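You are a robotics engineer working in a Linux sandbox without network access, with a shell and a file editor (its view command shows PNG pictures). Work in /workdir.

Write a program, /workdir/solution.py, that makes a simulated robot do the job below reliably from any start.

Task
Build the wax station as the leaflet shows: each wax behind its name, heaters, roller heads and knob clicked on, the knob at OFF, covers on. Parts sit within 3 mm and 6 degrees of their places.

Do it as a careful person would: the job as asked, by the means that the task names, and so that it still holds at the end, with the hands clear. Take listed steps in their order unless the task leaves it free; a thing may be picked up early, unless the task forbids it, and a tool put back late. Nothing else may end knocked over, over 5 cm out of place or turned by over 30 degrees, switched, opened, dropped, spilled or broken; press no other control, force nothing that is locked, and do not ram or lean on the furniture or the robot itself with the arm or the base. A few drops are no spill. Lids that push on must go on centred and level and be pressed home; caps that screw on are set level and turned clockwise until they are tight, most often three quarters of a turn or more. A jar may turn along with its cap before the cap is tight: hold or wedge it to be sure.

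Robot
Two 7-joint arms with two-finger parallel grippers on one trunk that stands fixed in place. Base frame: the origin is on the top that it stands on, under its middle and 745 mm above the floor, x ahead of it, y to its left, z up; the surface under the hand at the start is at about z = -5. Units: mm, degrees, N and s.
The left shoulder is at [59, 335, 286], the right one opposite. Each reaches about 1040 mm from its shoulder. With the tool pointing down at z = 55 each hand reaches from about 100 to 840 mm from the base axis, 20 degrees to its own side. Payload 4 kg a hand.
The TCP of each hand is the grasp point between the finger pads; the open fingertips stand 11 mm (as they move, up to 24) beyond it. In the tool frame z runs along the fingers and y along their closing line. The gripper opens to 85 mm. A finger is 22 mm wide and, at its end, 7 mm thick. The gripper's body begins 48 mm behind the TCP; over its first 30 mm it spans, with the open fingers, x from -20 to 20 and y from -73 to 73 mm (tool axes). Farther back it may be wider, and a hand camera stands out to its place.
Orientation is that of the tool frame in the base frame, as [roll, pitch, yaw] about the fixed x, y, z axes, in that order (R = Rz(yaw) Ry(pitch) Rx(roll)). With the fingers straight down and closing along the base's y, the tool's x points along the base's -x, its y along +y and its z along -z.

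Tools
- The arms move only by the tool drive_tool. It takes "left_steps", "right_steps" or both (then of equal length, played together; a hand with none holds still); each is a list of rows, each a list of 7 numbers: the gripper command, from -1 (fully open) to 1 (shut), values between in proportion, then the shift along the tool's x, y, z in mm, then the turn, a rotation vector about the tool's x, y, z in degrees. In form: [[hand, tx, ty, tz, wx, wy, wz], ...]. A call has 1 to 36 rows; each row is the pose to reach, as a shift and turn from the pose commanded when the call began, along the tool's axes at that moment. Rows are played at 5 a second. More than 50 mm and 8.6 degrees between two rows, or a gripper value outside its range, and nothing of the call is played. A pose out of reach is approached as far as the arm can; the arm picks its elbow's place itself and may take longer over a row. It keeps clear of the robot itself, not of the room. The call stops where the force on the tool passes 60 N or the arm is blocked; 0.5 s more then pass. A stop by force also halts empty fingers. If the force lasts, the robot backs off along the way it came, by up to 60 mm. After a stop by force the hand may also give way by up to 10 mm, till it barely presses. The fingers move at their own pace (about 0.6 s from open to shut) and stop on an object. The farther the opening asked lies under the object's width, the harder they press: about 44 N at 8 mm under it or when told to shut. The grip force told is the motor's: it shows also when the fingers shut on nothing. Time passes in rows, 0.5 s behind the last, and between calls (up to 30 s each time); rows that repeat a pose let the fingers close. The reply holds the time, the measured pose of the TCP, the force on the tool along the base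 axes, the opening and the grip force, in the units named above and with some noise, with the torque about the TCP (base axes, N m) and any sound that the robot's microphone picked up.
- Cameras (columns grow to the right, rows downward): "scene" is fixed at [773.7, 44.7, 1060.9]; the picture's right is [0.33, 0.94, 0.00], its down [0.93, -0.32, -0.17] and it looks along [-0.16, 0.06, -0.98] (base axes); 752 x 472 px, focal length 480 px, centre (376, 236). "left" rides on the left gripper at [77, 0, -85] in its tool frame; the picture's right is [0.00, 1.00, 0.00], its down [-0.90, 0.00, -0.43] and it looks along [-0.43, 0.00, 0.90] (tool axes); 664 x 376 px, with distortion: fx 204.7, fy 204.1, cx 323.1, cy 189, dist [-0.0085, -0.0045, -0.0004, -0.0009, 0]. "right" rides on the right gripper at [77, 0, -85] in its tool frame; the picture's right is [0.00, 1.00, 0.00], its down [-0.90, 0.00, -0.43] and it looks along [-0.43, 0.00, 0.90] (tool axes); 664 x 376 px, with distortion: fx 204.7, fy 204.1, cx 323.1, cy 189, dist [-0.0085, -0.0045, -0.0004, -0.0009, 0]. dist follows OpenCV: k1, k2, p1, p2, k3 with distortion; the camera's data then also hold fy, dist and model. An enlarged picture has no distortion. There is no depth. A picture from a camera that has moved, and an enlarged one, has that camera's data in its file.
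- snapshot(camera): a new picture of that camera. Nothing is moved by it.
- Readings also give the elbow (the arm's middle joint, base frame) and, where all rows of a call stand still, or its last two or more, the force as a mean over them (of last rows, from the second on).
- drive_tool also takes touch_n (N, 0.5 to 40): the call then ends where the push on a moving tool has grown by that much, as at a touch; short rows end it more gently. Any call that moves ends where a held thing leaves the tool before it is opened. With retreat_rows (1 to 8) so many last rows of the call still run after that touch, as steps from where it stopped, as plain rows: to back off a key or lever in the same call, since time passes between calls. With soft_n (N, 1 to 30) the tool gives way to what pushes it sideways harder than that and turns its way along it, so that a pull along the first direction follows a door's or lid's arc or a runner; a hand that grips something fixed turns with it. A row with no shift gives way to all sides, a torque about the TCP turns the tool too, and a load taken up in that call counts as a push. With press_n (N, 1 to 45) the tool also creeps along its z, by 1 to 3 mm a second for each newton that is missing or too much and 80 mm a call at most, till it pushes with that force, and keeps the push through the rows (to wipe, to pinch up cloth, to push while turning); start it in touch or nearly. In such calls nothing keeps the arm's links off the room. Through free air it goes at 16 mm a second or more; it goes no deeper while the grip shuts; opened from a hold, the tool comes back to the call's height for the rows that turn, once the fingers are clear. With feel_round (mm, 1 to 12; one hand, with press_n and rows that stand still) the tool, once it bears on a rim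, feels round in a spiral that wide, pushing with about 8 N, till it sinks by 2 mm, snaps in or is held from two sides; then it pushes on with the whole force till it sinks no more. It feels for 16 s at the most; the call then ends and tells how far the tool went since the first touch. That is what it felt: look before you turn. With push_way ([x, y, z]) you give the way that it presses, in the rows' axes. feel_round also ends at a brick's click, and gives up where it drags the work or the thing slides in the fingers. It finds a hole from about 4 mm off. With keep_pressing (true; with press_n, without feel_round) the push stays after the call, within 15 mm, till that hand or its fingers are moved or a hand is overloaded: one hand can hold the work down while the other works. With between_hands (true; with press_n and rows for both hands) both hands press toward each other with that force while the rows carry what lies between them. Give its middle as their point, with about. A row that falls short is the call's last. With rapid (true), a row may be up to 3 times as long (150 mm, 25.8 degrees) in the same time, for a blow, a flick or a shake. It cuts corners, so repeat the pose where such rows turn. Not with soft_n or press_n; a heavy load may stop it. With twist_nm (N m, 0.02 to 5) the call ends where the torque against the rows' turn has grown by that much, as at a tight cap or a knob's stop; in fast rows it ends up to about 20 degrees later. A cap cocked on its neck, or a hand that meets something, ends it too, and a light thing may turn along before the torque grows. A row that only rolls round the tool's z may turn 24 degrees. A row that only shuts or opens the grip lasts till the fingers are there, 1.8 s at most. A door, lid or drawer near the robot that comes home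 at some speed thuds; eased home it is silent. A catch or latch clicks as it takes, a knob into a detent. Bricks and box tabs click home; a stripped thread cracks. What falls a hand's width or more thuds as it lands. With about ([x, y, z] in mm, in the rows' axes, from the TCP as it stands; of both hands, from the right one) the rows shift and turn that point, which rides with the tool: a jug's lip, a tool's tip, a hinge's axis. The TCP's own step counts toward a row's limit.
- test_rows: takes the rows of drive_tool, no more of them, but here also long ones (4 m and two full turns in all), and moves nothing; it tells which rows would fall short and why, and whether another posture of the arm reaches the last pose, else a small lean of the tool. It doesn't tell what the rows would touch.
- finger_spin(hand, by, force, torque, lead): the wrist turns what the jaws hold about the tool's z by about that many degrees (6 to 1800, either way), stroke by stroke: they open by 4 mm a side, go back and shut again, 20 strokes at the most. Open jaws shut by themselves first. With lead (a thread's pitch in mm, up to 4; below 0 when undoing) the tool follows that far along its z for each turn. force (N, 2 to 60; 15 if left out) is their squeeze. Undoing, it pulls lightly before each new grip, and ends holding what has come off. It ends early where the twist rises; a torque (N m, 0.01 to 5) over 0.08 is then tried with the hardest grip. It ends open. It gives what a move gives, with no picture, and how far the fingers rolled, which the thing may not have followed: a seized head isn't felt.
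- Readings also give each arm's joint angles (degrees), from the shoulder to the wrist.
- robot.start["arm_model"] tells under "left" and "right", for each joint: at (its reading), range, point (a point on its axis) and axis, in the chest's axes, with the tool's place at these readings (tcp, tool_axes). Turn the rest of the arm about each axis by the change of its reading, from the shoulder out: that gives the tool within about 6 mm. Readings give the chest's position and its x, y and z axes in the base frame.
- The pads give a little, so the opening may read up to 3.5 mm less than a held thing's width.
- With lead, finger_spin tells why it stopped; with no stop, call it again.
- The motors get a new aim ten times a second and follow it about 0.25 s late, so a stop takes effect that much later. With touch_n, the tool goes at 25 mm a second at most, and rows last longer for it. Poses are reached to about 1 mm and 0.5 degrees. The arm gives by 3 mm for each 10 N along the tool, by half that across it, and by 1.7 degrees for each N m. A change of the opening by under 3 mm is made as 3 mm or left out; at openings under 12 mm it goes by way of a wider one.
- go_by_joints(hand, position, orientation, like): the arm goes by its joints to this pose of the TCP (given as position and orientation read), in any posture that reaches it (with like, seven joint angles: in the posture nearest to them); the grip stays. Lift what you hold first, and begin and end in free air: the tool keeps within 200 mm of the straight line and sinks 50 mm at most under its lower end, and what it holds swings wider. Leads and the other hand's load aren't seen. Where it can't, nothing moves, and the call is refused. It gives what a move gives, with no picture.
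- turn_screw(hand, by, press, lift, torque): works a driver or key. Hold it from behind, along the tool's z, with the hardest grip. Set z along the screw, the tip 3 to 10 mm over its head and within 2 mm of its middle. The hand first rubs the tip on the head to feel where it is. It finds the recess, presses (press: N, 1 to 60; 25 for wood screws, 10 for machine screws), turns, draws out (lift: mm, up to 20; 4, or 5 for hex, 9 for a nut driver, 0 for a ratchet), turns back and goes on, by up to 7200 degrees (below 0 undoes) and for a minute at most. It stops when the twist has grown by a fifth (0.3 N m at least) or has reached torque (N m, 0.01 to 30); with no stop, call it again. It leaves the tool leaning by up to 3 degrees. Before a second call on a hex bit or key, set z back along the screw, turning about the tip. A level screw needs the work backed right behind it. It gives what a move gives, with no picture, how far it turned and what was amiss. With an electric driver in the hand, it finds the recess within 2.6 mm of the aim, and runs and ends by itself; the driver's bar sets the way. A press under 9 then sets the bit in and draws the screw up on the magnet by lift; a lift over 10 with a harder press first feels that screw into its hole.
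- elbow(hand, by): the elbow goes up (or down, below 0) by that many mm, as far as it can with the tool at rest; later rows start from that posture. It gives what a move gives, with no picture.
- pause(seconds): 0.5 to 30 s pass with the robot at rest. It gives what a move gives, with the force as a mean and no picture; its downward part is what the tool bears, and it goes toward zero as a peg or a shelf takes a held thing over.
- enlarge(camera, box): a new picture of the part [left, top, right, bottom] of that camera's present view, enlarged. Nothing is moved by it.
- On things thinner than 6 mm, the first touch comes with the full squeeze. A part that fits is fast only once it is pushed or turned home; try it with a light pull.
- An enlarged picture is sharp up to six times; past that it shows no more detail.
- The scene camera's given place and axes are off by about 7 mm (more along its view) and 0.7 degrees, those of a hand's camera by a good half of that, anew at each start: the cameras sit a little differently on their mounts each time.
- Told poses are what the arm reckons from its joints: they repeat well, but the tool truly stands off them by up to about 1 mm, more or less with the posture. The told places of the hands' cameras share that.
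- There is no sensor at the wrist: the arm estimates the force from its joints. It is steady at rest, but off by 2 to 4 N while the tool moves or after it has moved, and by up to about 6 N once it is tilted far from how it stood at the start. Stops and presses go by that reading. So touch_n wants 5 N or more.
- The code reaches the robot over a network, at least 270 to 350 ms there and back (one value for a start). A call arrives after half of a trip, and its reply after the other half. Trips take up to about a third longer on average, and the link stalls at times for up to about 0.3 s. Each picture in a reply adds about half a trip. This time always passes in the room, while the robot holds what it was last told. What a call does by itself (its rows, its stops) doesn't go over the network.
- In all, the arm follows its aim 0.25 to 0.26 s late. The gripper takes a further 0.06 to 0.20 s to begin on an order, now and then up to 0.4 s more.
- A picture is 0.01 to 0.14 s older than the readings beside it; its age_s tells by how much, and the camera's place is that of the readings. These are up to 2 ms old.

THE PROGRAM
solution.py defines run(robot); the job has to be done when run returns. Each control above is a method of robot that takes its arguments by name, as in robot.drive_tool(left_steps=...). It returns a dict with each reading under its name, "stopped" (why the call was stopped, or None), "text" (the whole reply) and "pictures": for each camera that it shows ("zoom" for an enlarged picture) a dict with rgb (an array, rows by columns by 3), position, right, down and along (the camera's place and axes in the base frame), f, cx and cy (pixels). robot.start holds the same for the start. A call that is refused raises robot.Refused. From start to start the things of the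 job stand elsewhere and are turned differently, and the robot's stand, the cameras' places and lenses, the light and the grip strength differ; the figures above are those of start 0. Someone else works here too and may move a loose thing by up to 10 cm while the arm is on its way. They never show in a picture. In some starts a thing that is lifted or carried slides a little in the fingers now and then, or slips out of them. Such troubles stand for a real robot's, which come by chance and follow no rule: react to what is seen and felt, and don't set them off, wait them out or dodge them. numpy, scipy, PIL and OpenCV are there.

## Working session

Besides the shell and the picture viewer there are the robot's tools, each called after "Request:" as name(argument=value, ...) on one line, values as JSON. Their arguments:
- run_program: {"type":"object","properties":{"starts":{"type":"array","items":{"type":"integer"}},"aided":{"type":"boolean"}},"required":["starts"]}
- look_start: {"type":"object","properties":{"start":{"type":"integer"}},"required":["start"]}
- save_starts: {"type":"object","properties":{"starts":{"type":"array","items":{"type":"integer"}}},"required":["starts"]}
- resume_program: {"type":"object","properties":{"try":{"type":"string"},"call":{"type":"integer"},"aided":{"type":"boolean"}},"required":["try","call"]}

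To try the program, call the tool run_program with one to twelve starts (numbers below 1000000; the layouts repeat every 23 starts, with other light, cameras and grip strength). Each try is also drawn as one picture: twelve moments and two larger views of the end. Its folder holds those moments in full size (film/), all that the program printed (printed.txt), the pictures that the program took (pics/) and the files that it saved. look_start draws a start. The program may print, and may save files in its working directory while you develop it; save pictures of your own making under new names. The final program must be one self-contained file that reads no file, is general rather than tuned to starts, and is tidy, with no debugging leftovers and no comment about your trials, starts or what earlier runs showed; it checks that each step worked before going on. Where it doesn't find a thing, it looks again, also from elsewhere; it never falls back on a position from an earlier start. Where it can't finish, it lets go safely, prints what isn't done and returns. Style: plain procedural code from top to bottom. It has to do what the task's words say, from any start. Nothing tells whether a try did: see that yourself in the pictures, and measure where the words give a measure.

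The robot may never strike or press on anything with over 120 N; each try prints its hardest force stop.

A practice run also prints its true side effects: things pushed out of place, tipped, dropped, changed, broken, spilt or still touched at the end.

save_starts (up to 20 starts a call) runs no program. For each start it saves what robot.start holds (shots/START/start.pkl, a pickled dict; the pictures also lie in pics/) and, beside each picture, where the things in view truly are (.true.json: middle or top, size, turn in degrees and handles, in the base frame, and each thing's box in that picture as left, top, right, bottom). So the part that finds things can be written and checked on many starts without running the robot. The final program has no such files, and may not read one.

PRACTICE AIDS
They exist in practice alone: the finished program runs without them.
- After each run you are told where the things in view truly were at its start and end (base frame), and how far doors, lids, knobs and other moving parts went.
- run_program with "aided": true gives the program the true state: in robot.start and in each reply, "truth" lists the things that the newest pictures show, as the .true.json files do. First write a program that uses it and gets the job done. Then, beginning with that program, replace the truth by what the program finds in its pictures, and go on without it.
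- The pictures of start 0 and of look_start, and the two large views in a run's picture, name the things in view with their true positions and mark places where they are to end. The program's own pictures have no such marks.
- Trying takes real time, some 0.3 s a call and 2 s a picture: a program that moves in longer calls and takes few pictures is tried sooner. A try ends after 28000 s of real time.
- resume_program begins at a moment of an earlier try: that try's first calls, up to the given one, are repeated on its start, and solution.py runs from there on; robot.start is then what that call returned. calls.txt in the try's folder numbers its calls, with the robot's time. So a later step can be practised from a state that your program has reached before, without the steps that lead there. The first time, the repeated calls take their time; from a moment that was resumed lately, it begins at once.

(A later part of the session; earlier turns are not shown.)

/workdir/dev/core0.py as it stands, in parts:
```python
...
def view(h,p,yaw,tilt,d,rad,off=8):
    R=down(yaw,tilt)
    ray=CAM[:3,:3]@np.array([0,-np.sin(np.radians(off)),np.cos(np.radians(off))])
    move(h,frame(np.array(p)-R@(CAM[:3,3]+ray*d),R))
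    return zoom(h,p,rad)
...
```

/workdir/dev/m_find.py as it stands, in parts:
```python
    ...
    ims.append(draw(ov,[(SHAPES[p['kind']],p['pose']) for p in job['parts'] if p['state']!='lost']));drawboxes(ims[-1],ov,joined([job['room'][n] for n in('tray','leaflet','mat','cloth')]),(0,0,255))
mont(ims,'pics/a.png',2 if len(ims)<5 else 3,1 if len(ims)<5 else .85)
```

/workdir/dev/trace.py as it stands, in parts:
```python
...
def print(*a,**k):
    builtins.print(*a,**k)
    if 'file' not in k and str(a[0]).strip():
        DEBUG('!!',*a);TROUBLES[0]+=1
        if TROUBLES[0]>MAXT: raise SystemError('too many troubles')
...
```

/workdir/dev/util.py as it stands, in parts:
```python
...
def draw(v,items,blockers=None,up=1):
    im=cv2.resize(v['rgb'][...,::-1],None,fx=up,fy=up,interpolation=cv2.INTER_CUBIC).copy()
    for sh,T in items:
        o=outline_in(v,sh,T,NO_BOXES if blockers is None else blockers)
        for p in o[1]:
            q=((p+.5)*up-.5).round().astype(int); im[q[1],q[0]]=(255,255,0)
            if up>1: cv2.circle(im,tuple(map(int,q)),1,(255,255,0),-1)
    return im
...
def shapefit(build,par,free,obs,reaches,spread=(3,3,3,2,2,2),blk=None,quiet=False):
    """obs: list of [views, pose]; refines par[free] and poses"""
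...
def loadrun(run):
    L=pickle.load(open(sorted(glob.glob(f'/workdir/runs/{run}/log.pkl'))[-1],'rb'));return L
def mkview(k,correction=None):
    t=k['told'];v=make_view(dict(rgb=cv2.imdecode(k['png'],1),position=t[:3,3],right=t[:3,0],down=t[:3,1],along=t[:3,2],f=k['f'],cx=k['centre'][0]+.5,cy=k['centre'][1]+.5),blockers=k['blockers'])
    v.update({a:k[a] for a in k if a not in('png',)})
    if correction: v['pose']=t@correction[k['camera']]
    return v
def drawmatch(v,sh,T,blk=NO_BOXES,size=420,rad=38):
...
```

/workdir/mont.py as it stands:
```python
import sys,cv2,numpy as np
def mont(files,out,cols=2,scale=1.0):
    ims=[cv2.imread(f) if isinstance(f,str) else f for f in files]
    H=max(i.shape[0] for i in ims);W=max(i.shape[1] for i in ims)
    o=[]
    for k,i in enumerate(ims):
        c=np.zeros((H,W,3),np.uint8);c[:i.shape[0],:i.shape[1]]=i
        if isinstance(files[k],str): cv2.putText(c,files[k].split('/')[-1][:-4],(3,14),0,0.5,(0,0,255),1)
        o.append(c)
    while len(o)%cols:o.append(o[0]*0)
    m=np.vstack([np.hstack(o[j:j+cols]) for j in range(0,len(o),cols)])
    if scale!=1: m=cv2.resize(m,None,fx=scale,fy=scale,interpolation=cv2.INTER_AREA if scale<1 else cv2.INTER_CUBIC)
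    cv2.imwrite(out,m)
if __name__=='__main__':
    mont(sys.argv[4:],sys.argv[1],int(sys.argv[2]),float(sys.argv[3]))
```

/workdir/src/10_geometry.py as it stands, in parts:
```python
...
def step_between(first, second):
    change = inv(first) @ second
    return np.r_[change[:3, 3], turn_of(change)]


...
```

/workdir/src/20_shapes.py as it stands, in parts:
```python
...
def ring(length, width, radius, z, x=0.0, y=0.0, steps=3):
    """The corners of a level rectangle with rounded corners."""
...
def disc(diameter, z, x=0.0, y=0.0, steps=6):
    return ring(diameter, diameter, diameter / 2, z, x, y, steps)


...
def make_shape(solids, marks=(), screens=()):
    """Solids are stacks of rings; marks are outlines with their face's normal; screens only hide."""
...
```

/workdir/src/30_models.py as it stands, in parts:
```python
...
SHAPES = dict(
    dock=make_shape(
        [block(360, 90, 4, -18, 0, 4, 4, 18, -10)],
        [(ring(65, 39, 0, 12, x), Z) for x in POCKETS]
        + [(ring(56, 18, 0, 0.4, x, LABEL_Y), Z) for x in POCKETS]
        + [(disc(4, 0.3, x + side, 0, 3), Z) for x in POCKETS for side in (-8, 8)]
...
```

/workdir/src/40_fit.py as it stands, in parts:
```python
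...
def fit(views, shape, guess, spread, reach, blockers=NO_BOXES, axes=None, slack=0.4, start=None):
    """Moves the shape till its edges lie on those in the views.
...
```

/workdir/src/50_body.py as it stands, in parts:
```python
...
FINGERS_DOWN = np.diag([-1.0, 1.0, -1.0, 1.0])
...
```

```bash
cd /workdir && d=$(ls -d runs/*/ | tail -1); cat $d/debug.txt | cut -c1-170 | tail -n +18
```

```text
c88 v26 t175 r168 PLAN fit knob off left 26.91 [50, 50] 14.5 [0.0 0.0 180.0]
c90 v27 t196 r183 check knob [-0.2 1.0 -0.3 -0.0 -0.0 0.8] 0.88
c92 v28 t198 r185 check knob [-0.0 -0.2 -0.4 0.0 -0.0 2.9] 0.76
c97 v29 t207 r196 hold knob [-0.8 0.1 0.2 0.0 -0.2 0.0] 0.37 [-0.2 0.0 -0.1 -0.0 -5.8 -0.0] 0.56
c97 v29 t207 r196 dock [-0.6 1.3 -0.6 0.0 -0.0 -0.0] 0.75
c99 v30 t210 r199 hold knob [0.9 0.1 -0.3 -0.0 0.2 -0.0] 0.59 [1.0 0.1 -0.1 -0.0 0.3 -0.0] 0.62
c99 v30 t210 r199 dock [-0.2 0.0 -0.4 0.0 0.0 0.0] 0.7
c100 v30 t212 r202 touch 10.43
c101 v30 t230 r249 felt [0.8 -0.3 1.7 -0.6 0.5 -1.3]
c102 v30 t232 r254 pressed 1.25 0
c108 v30 t242 r269 top touch [-0.1 0.3 -3.6 0.0 -0.1 0.2]
c109 v30 t244 r275 top press 30 [0.2 1.0 -2.3 -0.1 -0.2 0.2] 1
c113 v31 t248 r286 sits knob [0.5 -0.1 0.7 0.0 -0.0 2.7] 0.84
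c113 v31 t248 r287 PLAN fit heater azure right 12.23 [58, 58] 30 [0.0 0.0 0.0]
c118 v32 t262 r300 check heater [-0.5 -0.2 -0.3 0.0 -0.0 -0.2] 0.99
c120 v33 t264 r303 check heater [0.1 0.1 -0.1 0.0 -0.0 -0.0] 0.93
c125 v34 t276 r316 hold heater [0.1 -0.0 0.5 -0.1 -0.0 0.0] 0.85 [0.0 -0.0 0.6 -0.1 -0.0 0.0] 0.85
c125 v34 t276 r316 dock [0.7 -1.2 0.7 -0.0 -0.0 -0.1] 0.95
c127 v35 t278 r319 hold heater [-0.5 -0.2 -0.0 -0.1 0.1 0.0] 0.85 [-0.5 -0.2 -0.0 -0.1 0.2 0.0] 0.85
c127 v35 t278 r319 dock [-0.3 -0.0 -0.0 -0.0 0.0 -0.0] 0.93
c128 v35 t281 r324 touch 2.07
c129 v35 t282 r328 pressed 0.67 1
c134 v36 t289 r339 sits heater [-0.0 -0.1 0.6 0.1 -0.2 -0.0] 0.96
c134 v36 t289 r340 PLAN fit heater aloe right 13.08 [58, 58] 30 [0.0 0.0 0.0]
c136 v37 t294 r345 check heater [-0.2 -0.7 -0.3 0.0 -0.0 0.1] 1.0
c138 v38 t296 r347 check heater [-0.2 0.0 -0.2 0.0 -0.0 -0.2] 0.98
c144 v39 t308 r363 hold heater [-0.4 0.3 -2.9 0.0 -0.2 -0.0] 0.8 [-0.2 0.3 -3.5 0.1 -0.0 -0.1] 0.8
c144 v39 t308 r363 dock [0.1 -0.1 0.2 -0.0 0.0 -0.0] 0.93
c146 v40 t310 r366 hold heater [0.2 0.1 -0.0 0.1 0.1 -0.0] 0.81 [0.2 0.1 -0.1 0.1 0.1 -0.0] 0.81
c146 v40 t310 r366 dock [-0.1 -0.1 -0.0 -0.0 0.0 0.1] 0.9
c147 v40 t313 r370 touch 2.15
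c148 v40 t315 r374 pressed 0.65 1
c153 v41 t321 r383 sits heater [0.2 -0.4 0.3 0.1 -0.1 -0.2] 0.99
c153 v41 t321 r383 PLAN fit heater rose right 20.9 [58, 58] 30 [0.0 0.0 0.0]
c156 v42 t326 r389 check heater [-0.1 -0.7 -0.6 0.0 -0.0 -0.0] 0.96
c158 v43 t328 r391 check heater [-0.3 0.0 0.0 0.0 -0.0 -0.2] 0.9
c164 v44 t340 r405 hold heater [-0.3 0.6 0.3 0.3 -0.0 -0.1] 0.8 [-0.3 0.6 0.4 0.3 -0.0 -0.1] 0.8
c164 v44 t340 r405 dock [-0.0 -0.3 0.0 -0.0 -0.0 0.0] 0.93
c166 v45 t342 r409 hold heater [-0.2 -0.2 0.4 0.2 0.0 0.0] 0.81 [-0.2 -0.2 0.4 0.2 0.0 0.0] 0.82
c166 v45 t342 r409 dock [-0.2 -0.3 -0.1 -0.0 -0.0 -0.1] 0.92
c167 v45 t345 r412 touch 1.7
c168 v45 t347 r416 pressed 1.5 0
c174 v45 t357 r429 top touch [-0.4 0.3 -2.6 -0.1 -0.2 -0.0]
c175 v45 t359 r434 top press 30 [-0.3 0.1 -1.5 -0.2 -0.2 -0.1] 1
c176 v45 t360 r438 !! Trying again, as stopped in row 3 (right hand): the held thing left the tool; the commanded pose is now the measured one.
c177 v45 t362 r442 PLAN fit heater rose right 14.58 [58, 58] 30 [0.0 0.0 0.0]
c179 v46 t365 r445 check heater [0.5 -0.1 0.1 0.0 -0.0 -0.1] 0.97
c181 v47 t367 r447 check heater [-0.2 0.1 0.3 0.0 -0.0 0.0] 0.97
c185 v47 t375 r458 !! Trying again, as the heater does not come up.
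c195 v52 t391 r476 dock [0.6 1.5 0.9 -0.0 -0.0 -0.4] 0.75
c195 v52 t391 r476 heater 1 [658.4 -232.7 35.9] 0.12 0.28 0.14
c195 v52 t391 r478 heater 0 [489.7 -112.6 65.5] 0.12 1.17 0.96
c195 v52 t391 r479 PLAN fit heater rose right 14.54 [58, 58] 30 [0.0 0.0 0.0]
c199 v53 t405 r492 check heater [-0.0 -0.2 -0.3 0.0 -0.0 -0.1] 0.97
c201 v54 t407 r494 check heater [-0.2 0.1 -0.0 0.0 -0.0 0.0] 0.99
c205 v54 t416 r507 !! Trying again, as the heater does not come up.
c215 v59 t431 r525 dock [0.1 1.4 0.2 -0.0 -0.0 -0.4] 0.73
c215 v59 t431 r527 heater 0 [488.1 -112.3 65.5] 0.12 1.16 0.96
c215 v59 t431 r529 PLAN fit heater rose right 14.51 [58, 58] 30 [0.0 0.0 0.0]
c219 v60 t445 r540 check heater [-0.3 -0.2 -0.2 0.0 -0.0 -0.1] 0.99
c221 v61 t447 r543 check heater [-0.2 0.1 -0.2 0.0 -0.0 -0.0] 0.99
c225 v61 t456 r554 !! Trying again, as the heater does not come up.
Traceback (most recent call last):
  File "solution.py", line 1663, in fill
    work_on(job, empty)
    ~~~~~~~^^^^^^^^^^^^
  File "solution.py", line 1629, in work_on
    pick_up(job, plan)
    ~~~~~~~^^^^^^^^^^^
  File "solution.py", line 1402, in pick_up
    raise RuntimeError(f"the {part['name']} does not come up")
RuntimeError: the heater does not come up

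During handling of the above exception, another exception occurred:

Traceback (most recent call last):
  File "solution.py", line 1724, in run
    try: _run(robot)
         ~~~~^^^^^^^
  File "solution.py", line 1677, in run
    fill(job, seats)
    ~~~~^^^^^^^^^^^^
  File "solution.py", line 1665, in fill
    print(f"Trying again, as {trouble}.")
    ~~~~~^^^^^^^^^^^^^^^^^^^^^^^^^^^^^^^^
  File "solution.py", line 1721, in print
    if TROUBLES[0]>MAXT: raise SystemError('too many troubles')
                         ^^^^^^^^^^^^^^^^^^^^^^^^^^^^^^^^^^^^^^
SystemError: too many troubles
```

```bash
cd /workdir && d=runs/012_start2; sed -n '97,113p;125,133p;164,186p' $d/mycalls.txt | cut -c1-330
```

```text
97 enlarge {'camera': 'left', 'box': [117, 96, 518, 323]} view 29
98 209.7 drive_tool left 4 {} [519.2, 92.1, 67.0] [179.9, 6.0, 84.2] F [-0.1, 0.1, 0.6] w 26.7 j [29, 42, 8, 93, -16, 44, -96] 
99 enlarge {'camera': 'left', 'box': [117, 104, 517, 331]} view 30
100 212.1 drive_tool left 9 {'touch_n': 7.0} [519.4, 90.7, 60.5] [179.9, 5.9, 84.1] F [1.2, 0.9, 0.5] w 26.7 j [29, 43, 8, 93, -16, 44, -96] {'stopped': "stopped in row 4 (left hand): the force on the tool changed by as much as was asked; the commanded pose now lies on the row's line, as far along as the tool got"}
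101 230.3 drive_tool left 2 {'press_n': 12, 'push_way': [0.1033, 0.0003, 0.9946], 'feel_round': 3} [519.5, 91.9, 51.8] [179.3, 6.0, 82.6] F [0.0, -6.4, 9.4] w 26.7 j [29, 44, 8, 94, -17, 42, -94] {'the left tool went since the first touch': [-0.3, 0.0, -0.9]}
102 232.0 drive_tool left 4 {'press_n': 22, 'push_way': [0.1051, -0.0101, 0.9944]} [519.9, 91.9, 51.3] [179.4, 6.3, 83.5] F [-2.7, -3.5, 21.2] w 26.7 j [29, 44, 8, 94, -17, 42, -94] 
103 233.2 drive_tool left 2 {} [520.0, 91.8, 51.6] [179.5, 6.0, 83.6] F [0.6, -6.5, 8.8] w 26.7 j [29, 44, 8, 94, -17, 42, -94] 
104 234.3 drive_tool left 1 {} [519.4, 92.1, 52.0] [179.5, 6.0, 83.6] F [1.8, -6.7, 4.0] w 26.7 j [29, 44, 8, 94, -17, 42, -94] 
105 236.2 drive_tool left 2 {} [519.3, 91.9, 52.1] [179.5, 6.0, 83.6] F [-0.6, -1.1, 0.2] w 49.7 j [29, 44, 8, 94, -17, 42, -94] 
106 237.8 drive_tool left 4 {} [518.1, 102.1, 92.6] [179.8, 5.6, 84.1] F [-0.2, 0.3, -1.9] w 49.7 j [29, 40, 10, 93, -16, 47, -95] 
107 239.7 drive_tool left 3 {} [519.2, 89.0, 83.1] [179.9, 0.1, 83.8] F [0.0, -0.1, 0.7] w 0.0 j [36, 42, 14, 90, -12, 50, -102] 
108 241.8 drive_tool left 7 {'touch_n': 7.0} [519.3, 88.5, 68.3] [179.9, 0.1, 83.8] F [-0.3, -0.4, 2.5] w 0.0 j [36, 44, 13, 90, -12, 48, -101] {'stopped': "stopped in row 7 (left hand): the force on the tool changed by as much as was asked; the commanded pose now lies on the row's line, as far along as the tool got"}
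109 243.7 drive_tool left 5 {'press_n': 30, 'push_way': [0.0023, 0.0003, 1.0]} [520.0, 88.7, 67.0] [179.8, 0.2, 83.8] F [-8.6, 4.0, 28.8] w 0.0 j [36, 44, 13, 90, -13, 47, -101] {'heard': 'snap'}
110 245.0 drive_tool left 2 {} [519.8, 88.6, 67.1] [179.9, 0.1, 83.9] F [-3.8, 1.7, 12.6] w 0.0 j [36, 44, 13, 90, -12, 48, -101] 
111 246.2 drive_tool left 2 {} [519.8, 88.6, 67.1] [179.9, 0.1, 83.9] F [-1.2, 0.4, 5.4] w 0.0 j [36, 44, 13, 90, -12, 48, -101] 
112 247.8 drive_tool left 4 {} [519.4, 88.9, 110.2] [179.9, 0.2, 83.8] F [-0.6, 0.1, -1.4] w 0.0 j [36, 40, 14, 88, -12, 53, -102] 
113 enlarge {'camera': 'left', 'box': [149, 94, 486, 285]} view 31
125 enlarge {'camera': 'right', 'box': [103, 61, 534, 305]} view 34
126 277.8 drive_tool right 4 {} [506.8, 38.3, 119.7] [179.9, 0.3, -96.1] F [-0.5, 0.9, 0.2] w 38.1 j [45, 46, 12, 73, -10, 62, -129] 
127 enlarge {'camera': 'right', 'box': [102, 67, 533, 311]} view 35
128 280.9 drive_tool right 9 {'touch_n': 7.0} [507.0, 38.5, 102.1] [179.9, 0.3, -96.1] F [0.3, -0.3, 0.6] w 38.1 j [45, 47, 12, 74, -10, 60, -128] {'stopped': "stopped in row 8 (right hand): the force on the tool changed by as much as was asked; the commanded pose now lies on the row's line, as far along as the tool got"}
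129 282.5 drive_tool right 4 {'press_n': 22, 'push_way': [0.0047, -0.0038, 1.0]} [507.0, 38.4, 100.7] [179.7, 0.2, -96.1] F [-6.0, -5.6, 20.3] w 38.1 j [45, 47, 12, 74, -10, 60, -128] {'heard': 'snap'}
130 283.7 drive_tool right 2 {} [507.0, 38.4, 100.7] [179.7, 0.2, -96.1] F [-3.8, -3.2, 10.8] w 38.1 j [45, 47, 12, 74, -10, 60, -128] 
131 284.8 drive_tool right 1 {} [506.9, 38.4, 100.7] [179.7, 0.3, -96.1] F [0.0, -0.7, 4.1] w 38.1 j [45, 47, 12, 74, -10, 60, -128] 
132 286.9 drive_tool right 2 {} [506.9, 38.4, 100.7] [179.8, 0.3, -96.1] F [1.0, 0.3, 0.3] w 58.1 j [45, 47, 12, 74, -10, 60, -128] 
133 288.7 drive_tool right 5 {} [507.7, 38.2, 158.6] [179.8, 0.3, -96.1] F [2.2, 0.1, -1.7] w 58.1 j [45, 44, 12, 70, -10, 68, -129] 
164 enlarge {'camera': 'right', 'box': [103, 61, 534, 305]} view 44
165 342.4 drive_tool right 4 {} [491.3, -112.6, 118.9] [-179.8, -0.2, -96.1] F [0.6, 0.3, 0.3] w 38.1 j [28, 35, 2, 95, -1, 50, -122] 
166 enlarge {'camera': 'right', 'box': [103, 67, 534, 311]} view 45
167 345.4 drive_tool right 9 {'touch_n': 7.0} [491.6, -112.4, 101.4] [-179.4, 0.1, -96.1] F [1.3, -0.3, 1.1] w 38.1 j [28, 36, 2, 96, -1, 47, -122] {'stopped': "stopped in row 7 (right hand): the force on the tool changed by as much as was asked; the commanded pose now lies on the row's line, as far along as the tool got"}
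168 347.1 drive_tool right 4 {'press_n': 22, 'push_way': [0.0012, 0.0084, 1.0]} [491.8, -112.3, 101.2] [-179.4, 0.1, -96.1] F [-2.4, -2.2, 20.4] w 38.1 j [28, 36, 2, 96, -1, 47, -122] 
169 348.3 drive_tool right 2 {} [491.6, -112.3, 101.3] [-179.3, 0.1, -96.1] F [0.3, -0.7, 9.3] w 38.1 j [28, 36, 2, 97, -1, 46, -122] 
170 349.4 drive_tool right 1 {} [491.7, -112.3, 101.4] [-179.4, 0.1, -96.1] F [0.8, -0.8, 3.8] w 38.1 j [28, 36, 2, 96, -1, 47, -122] 
171 351.3 drive_tool right 2 {} [491.5, -112.4, 101.4] [-179.4, 0.1, -96.1] F [1.4, -0.3, 0.1] w 58.1 j [28, 36, 2, 96, -1, 47, -122] 
172 353.1 drive_tool right 5 {} [490.4, -112.9, 159.9] [-179.3, 0.1, -96.1] F [1.0, 0.9, -1.7] w 58.1 j [28, 31, 2, 93, -1, 55, -122] 
173 354.8 drive_tool right 2 {} [491.2, -113.9, 147.9] [-179.8, -0.2, -96.1] F [1.9, 1.1, 0.0] w 24.0 j [28, 32, 2, 93, -1, 54, -122] 
174 356.8 drive_tool right 6 {'touch_n': 7.0} [491.0, -112.9, 133.9] [180.0, 0.2, -96.1] F [1.8, 1.1, 1.2] w 24.0 j [28, 34, 2, 94, -2, 52, -121] {'stopped': "stopped in row 6 (right hand): the force on the tool changed by as much as was asked; the commanded pose now lies on the row's line, as far along as the tool got"}
175 358.6 drive_tool right 5 {'press_n': 30, 'push_way': [0.0029, -0.0021, 1.0]} [491.2, -113.0, 132.8] [179.9, 0.2, -96.0] F [-4.9, -2.6, 30.1] w 25.1 j [28, 34, 2, 94, -2, 52, -121] {'heard': 'snap'}
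176 360.4 drive_tool right 3 {} [493.8, -113.3, 133.1] [-179.6, 0.1, -96.2] F [1.2, 0.3, 0.9] w 24.3 j [28, 34, 3, 94, -2, 52, -121] {'stopped': 'stopped in row 3 (right hand): the held thing left the tool; the commanded pose is now the measured one'}
177 362.1 drive_tool right 4 {} [493.2, -113.5, 177.8] [-179.5, 0.2, -96.2] F [1.1, 0.3, -1.0] w 24.3 j [29, 30, 3, 91, -2, 58, -121] 
178 365.1 drive_tool right 2 {} [491.3, -113.2, 170.0] [180.0, -0.1, -96.1] F [1.3, 0.9, 0.8] w 58.3 j [29, 31, 3, 91, -2, 58, -121] 
179 enlarge {'camera': 'right', 'box': [30, 6, 607, 333]} view 46
180 367.1 drive_tool right 3 {} [491.6, -112.8, 142.1] [-179.9, -0.1, -96.1] F [-0.5, 0.6, 2.2] w 58.3 j [29, 33, 3, 93, -2, 54, -121] 
181 enlarge {'camera': 'right', 'box': [139, 79, 498, 283]} view 47
182 370.6 drive_tool right 11 {'touch_n': 7.0} [491.7, -113.0, 100.6] [-179.9, -0.1, -96.2] F [-1.0, -0.4, -0.5] w 58.3 j [29, 37, 3, 96, -3, 47, -120] 
183 372.1 drive_tool right 2 {} [491.5, -112.9, 100.5] [-179.9, -0.1, -96.1] F [-1.0, -0.4, -0.3] w 38.1 j [29, 37, 3, 96, -3, 47, -120] 
184 373.6 drive_tool right 4 {'touch_n': 10} [489.9, -112.6, 100.3] [-179.9, 0.0, -96.5] F [-3.3, -0.6, -0.9] w 38.1 j [29, 36, 4, 96, -3, 47, -121] {'stopped': "stopped in row 3 (right hand): the force on the tool changed by as much as was asked; the commanded pose now lies on the row's line, as far along as the tool got"}
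185 375.1 drive_tool right 2 {} [491.7, -113.0, 100.3] [-179.8, 0.0, -96.2] F [-1.3, -0.3, -0.9] w 58.1 j [29, 37, 4, 96, -3, 47, -120] 
186 378.9 drive_tool right 12 {} [495.0, -191.6, 211.0] [-161.8, 19.7, -29.9] F [-0.3, -0.3, -1.1] w 84.8 j [-17, 32, -26, 92, -14, 64, -33] 
```

```bash
cd /workdir && cat > dev/v.py <<'E'
# usage: v.py run view...   draws the state's parts over the views (state of the next view = after the fit)
exec(open('/workdir/dev/util.py').read())
L=loadrun(sys.argv[1]+'*');ims=[]
for a in sys.argv[2:]:
    n=int(a.rstrip('r'));k=L['views'][n];v=mkview(k)
    J=pickle.loads(k['state'])
    items=[]
    if not a.endswith('r'):
        items=[(SHAPES[p['kind']],p['pose']) for p in J['parts'] if p['state'] in('loose','set')]
        h=k['camera']
        if h!='scene' and J['held'][h]: items.append((SHAPES[J['held'][h]['part']['kind']],k['tool']@J['held'][h]['in_tool']))
    im=draw(v,items);cv2.putText(im,str(n),(5,25),0,.8,(0,0,255),2);ims.append(im)
H=max(i.shape[0] for i in ims);W=max(i.shape[1] for i in ims);c=2 if len(ims)>1 else 1
out=np.zeros((H*((len(ims)+c-1)//c),W*c,3),np.uint8)
for i,im in enumerate(ims): out[i//c*H:i//c*H+im.shape[0],i%c*W:i%c*W+im.shape[1]]=im
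if os.path.exists('pics/a.png'): os.remove('pics/a.png')
cv2.imwrite('pics/a.png',out);print(out.shape)
E
python3 dev/v.py 012 29 30 30r 35
```

```text
(754, 1328, 3)
```

View /workdir/pics/a.png

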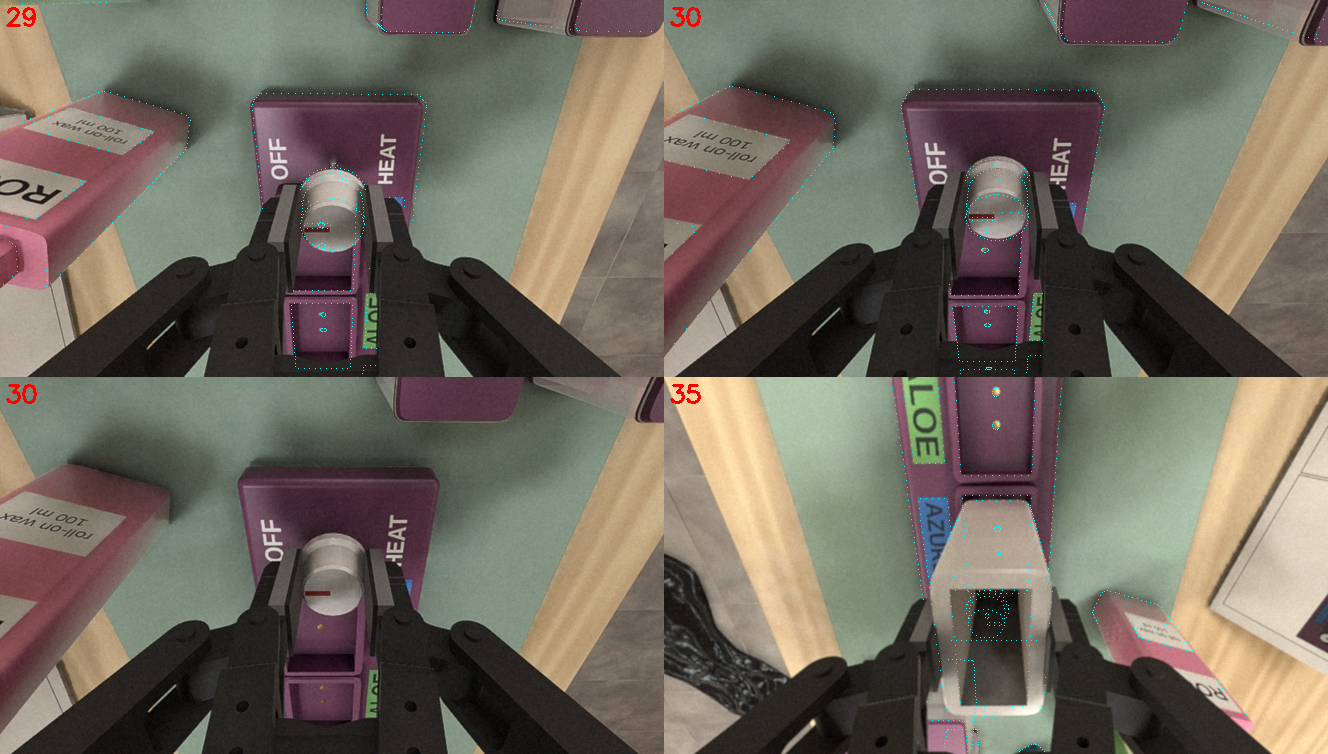

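```bash
cd /workdir && cat > /tmp/t3.py <<'E'
exec(open('/workdir/dev/util.py').read())
ims=[]
for run,ns in(('012',(27,28,30,31)),('010',(43,44,46,47))):
    L=loadrun(run+'*')
    for n in ns:
        k=L['views'][n];v=mkview(k);J=pickle.loads(k['state']);h=k['camera']
        p=[p for p in J['parts'] if p['kind']=='knob'][0]
        T=k['tool']@J['held'][h]['in_tool'] if J['held'][h] else p['pose']
        T,q=fit([v],SHAPES['knob'],T,(2,2,2,3,3,3),1.5,slack=.05)
        ims.append(drawmatch(v,SHAPES['knob'],T,size=380,rad=26));print(n,q,step_between(k['tool'],T@FINGERS_DOWN))
os.remove('pics/a.png');cv2.imwrite('pics/a.png',np.vstack([np.hstack(ims[:4]),np.hstack(ims[4:])]))
E
python3 /tmp/t3.py
```

```text
27 0.880460011953763 [ -0.61  -0.86  98.11  -2.29  -0.34 179.14]
28 0.7370095814735582 [  0.63   0.82  54.71   0.15  -0.22 178.21]
30 0.6403454215089617 [   0.67   -0.05   28.43   -8.33   -0.86 -179.67]
31 0.8346410006667564 [  0.53  -0.37  87.9    0.63  -0.16 177.65]
43 0.8659754940305956 [-0.22 -0.01 98.45 -0.12 -0.72  1.29]
44 0.8176986004325525 [ 0.37 -0.73 53.62 -0.09 -0.61  0.83]
46 0.5737342315339569 [ 1.07  0.52 28.7  -0.64  5.71  0.03]
47 0.7614848428860889 [ 2.14 -0.3  87.53 -0.52  0.36  1.68]
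```

View /workdir/pics/a.png

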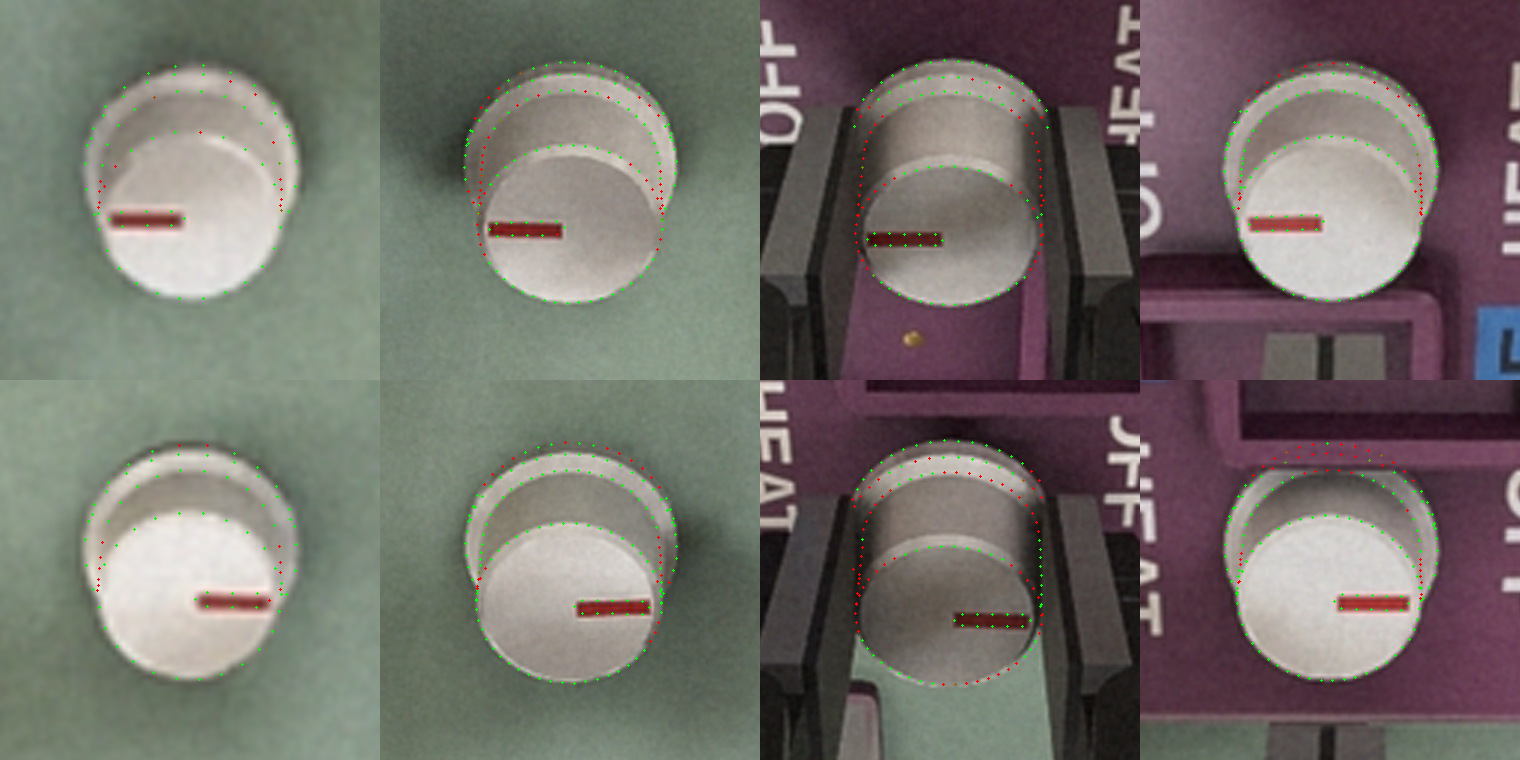

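```bash
cd /workdir && cat > /tmp/t3.py <<'E'
exec(open('/workdir/dev/util.py').read())
obs=[]
for run,ns in(('012',(27,28,30,31)),('010',(43,44,46,47))):
    L=loadrun(run+'*')
    for n in ns:
        k=L['views'][n];v=mkview(k);J=pickle.loads(k['state']);h=k['camera']
        p=[p for p in J['parts'] if p['kind']=='knob'][0]
        T=k['tool']@pickle.loads(L['views'][n-1]['state'])['held'][h]['in_tool'] if J['held'][h] else p['pose']
        obs.append([[v],T])
def build(p):
    return make_shape([[disc(p['D'],0),disc(p['D'],p['h0'])],[disc(p['D1'],p['h1']),disc(p['D2'],p['h2']),disc(p['D3'],p['h3'])]],[(ring(2,p['pl'],0,p['h3']+.2,0,p['py']),Z)])
par=dict(D=30,h0=3,D1=26,h1=4,D2=25.5,h2=17.5,D3=23,h3=19,pl=9.7,py=5.6)
par=shapefit(build,par,[k for k in par if k!='D'],obs,[1,.7,.7,.5,.5,.5,.5],spread=(1,1,1,.1,.1,3))
sh=build(par)
ims=[drawmatch(o[0][0],sh,o[1],size=380,rad=26) for o in obs]
for o in obs: print(step_between(o[2],o[1]),step_between(o[1],fit(o[0],sh,o[1],(2,2,2,3,3,3),1.5,slack=.05)[0]))
os.remove('pics/a.png');cv2.imwrite('pics/a.png',np.vstack([np.hstack(ims[:4]),np.hstack(ims[4:])]))
E
python3 /tmp/t3.py
```

```text
q [0.84 0.81 0.68 0.81 0.79 0.81 0.79 0.69]
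{'h0': (3.74, 0.27), 'D1': (26.06, 0.19), 'h1': (5.92, 0.3), 'D2': (24.28, 0.27), 'h2': (18.47, 0.43), 'D3': (22.66, 0.16), 'h3': (20.05, 0.2), 'pl': (9.26, 0.26), 'py': (5.63, 0.14)}
[-0.08  0.95 -0.15 -0.    0.   -0.62] [-0.34  0.05  0.09  0.28  1.77  0.08]
[ 0.14 -0.31 -0.31 -0.    0.   -1.13] [-0.06  0.   -0.17  0.06 -0.2  -0.59]
[ 0.13  0.04 -0.03 -0.08 -0.01  0.78] [ 0.08 -0.03 -0.23 -0.2  -1.24 -0.57]
[ 0.49 -0.11  0.71 -0.    0.   -0.3 ] [ 0.29 -0.02  0.88 -0.03  0.58  0.22]
[-0.24  0.31 -0.2   0.   -0.   -0.1 ] [ 0.39  0.07  0.06  0.51 -2.07 -0.58]
[-0.16 -0.3   0.12  0.   -0.01  2.57] [-0.03  0.04  0.23  0.28 -0.38  0.63]
[-0.69  0.11 -0.05 -0.04  0.   -0.5 ] [-0.14  0.04  0.02  0.25  0.59  0.29]
[-0.15 -0.33  0.52  0.   -0.01  1.02] [-0.15  0.04  0.74  0.2  -0.89 -0.11]
```

View /workdir/pics/a.png

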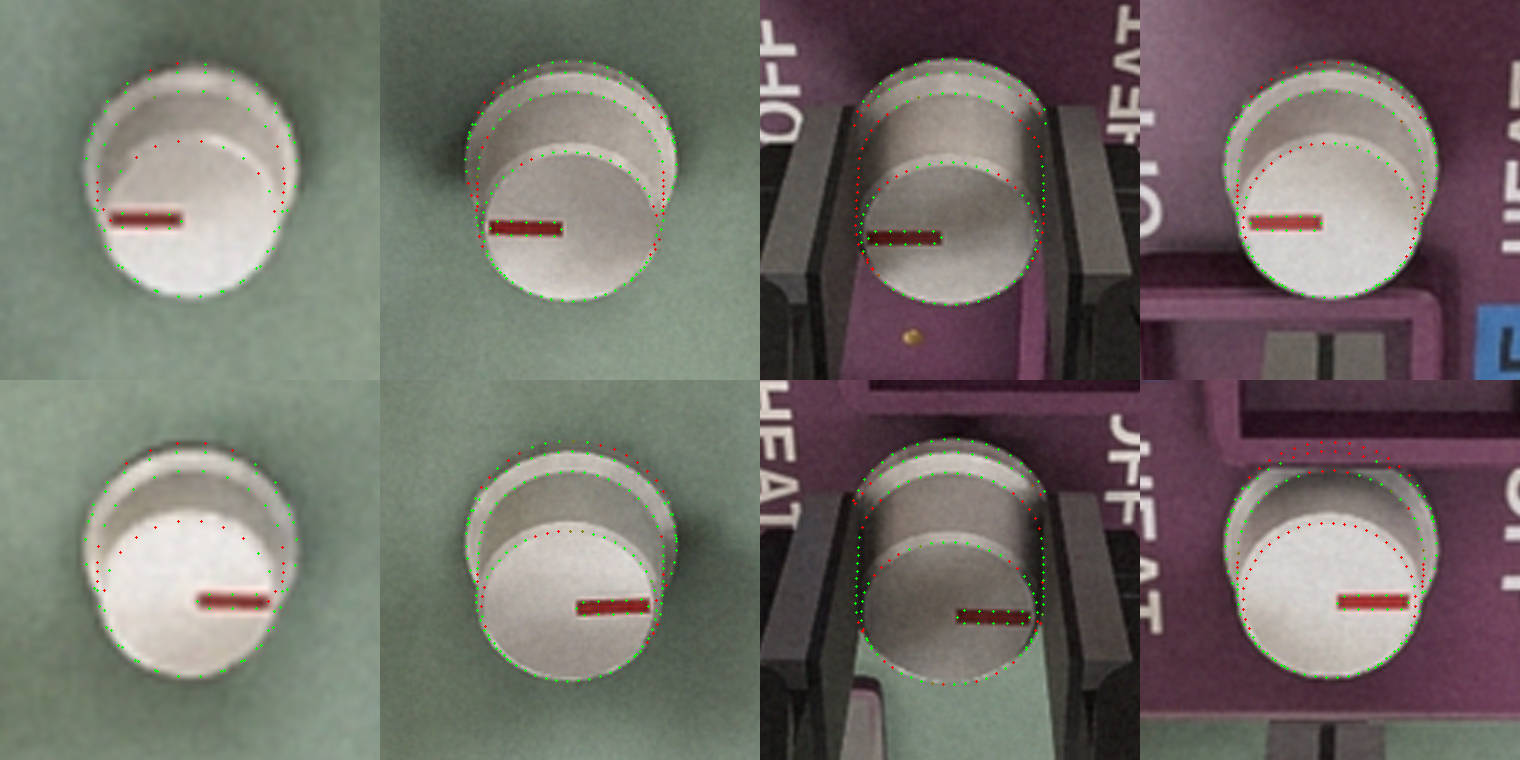

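```bash
cd /workdir && python3 - <<'E'
s=open('/tmp/t3.py').read()
s=s.replace("[disc(p['D'],0),disc(p['D'],p['h0'])]","[disc(p['D'],0),disc(p['D'],p['h0']),disc(p['D1'],p['h1'])]")
s=s.replace("dict(D=30,h0=3,D1=26,h1=4,D2=25.5,h2=17.5,D3=23,h3=19,pl=9.7,py=5.6)","dict(D=30,h0=4,D1=26,h1=5.5,D2=25,h2=19,D3=22,h3=20,pl=9.2,py=5.6)")
open('/tmp/t3.py','w').write(s)
E
python3 /tmp/t3.py
```

```text
q [0.84 0.8  0.68 0.83 0.79 0.84 0.78 0.69]
{'h0': (3.76, 0.26), 'D1': (26.05, 0.17), 'h1': (5.94, 0.27), 'D2': (24.21, 0.26), 'h2': (18.65, 0.37), 'D3': (22.58, 0.15), 'h3': (20.11, 0.2), 'pl': (9.26, 0.26), 'py': (5.62, 0.14)}
[-0.07  0.94 -0.19 -0.    0.   -0.65] [-0.36  0.06  0.05  0.26  1.73  0.06]
[ 0.13 -0.31 -0.35 -0.    0.   -1.37] [-0.05 -0.   -0.12  0.03 -0.15 -0.52]
[ 0.12  0.05 -0.06 -0.05 -0.01  0.44] [ 0.09 -0.02 -0.19 -0.15 -1.1  -0.55]
[ 0.52 -0.11  0.7  -0.    0.   -0.39] [ 0.25 -0.01  0.82 -0.01  0.59  0.24]
[-0.24  0.32 -0.23  0.   -0.   -0.06] [ 0.37  0.06  0.05  0.47 -1.99 -0.61]
[-0.18 -0.28  0.13  0.   -0.01  2.76] [-0.    0.04  0.24  0.25 -0.47  0.58]
[-0.68  0.12 -0.1  -0.02  0.   -0.34] [-0.11  0.04  0.02  0.23  0.46  0.22]
[-0.19 -0.33  0.52  0.   -0.01  1.1 ] [-0.14  0.04  0.68  0.2  -0.8  -0.12]
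```

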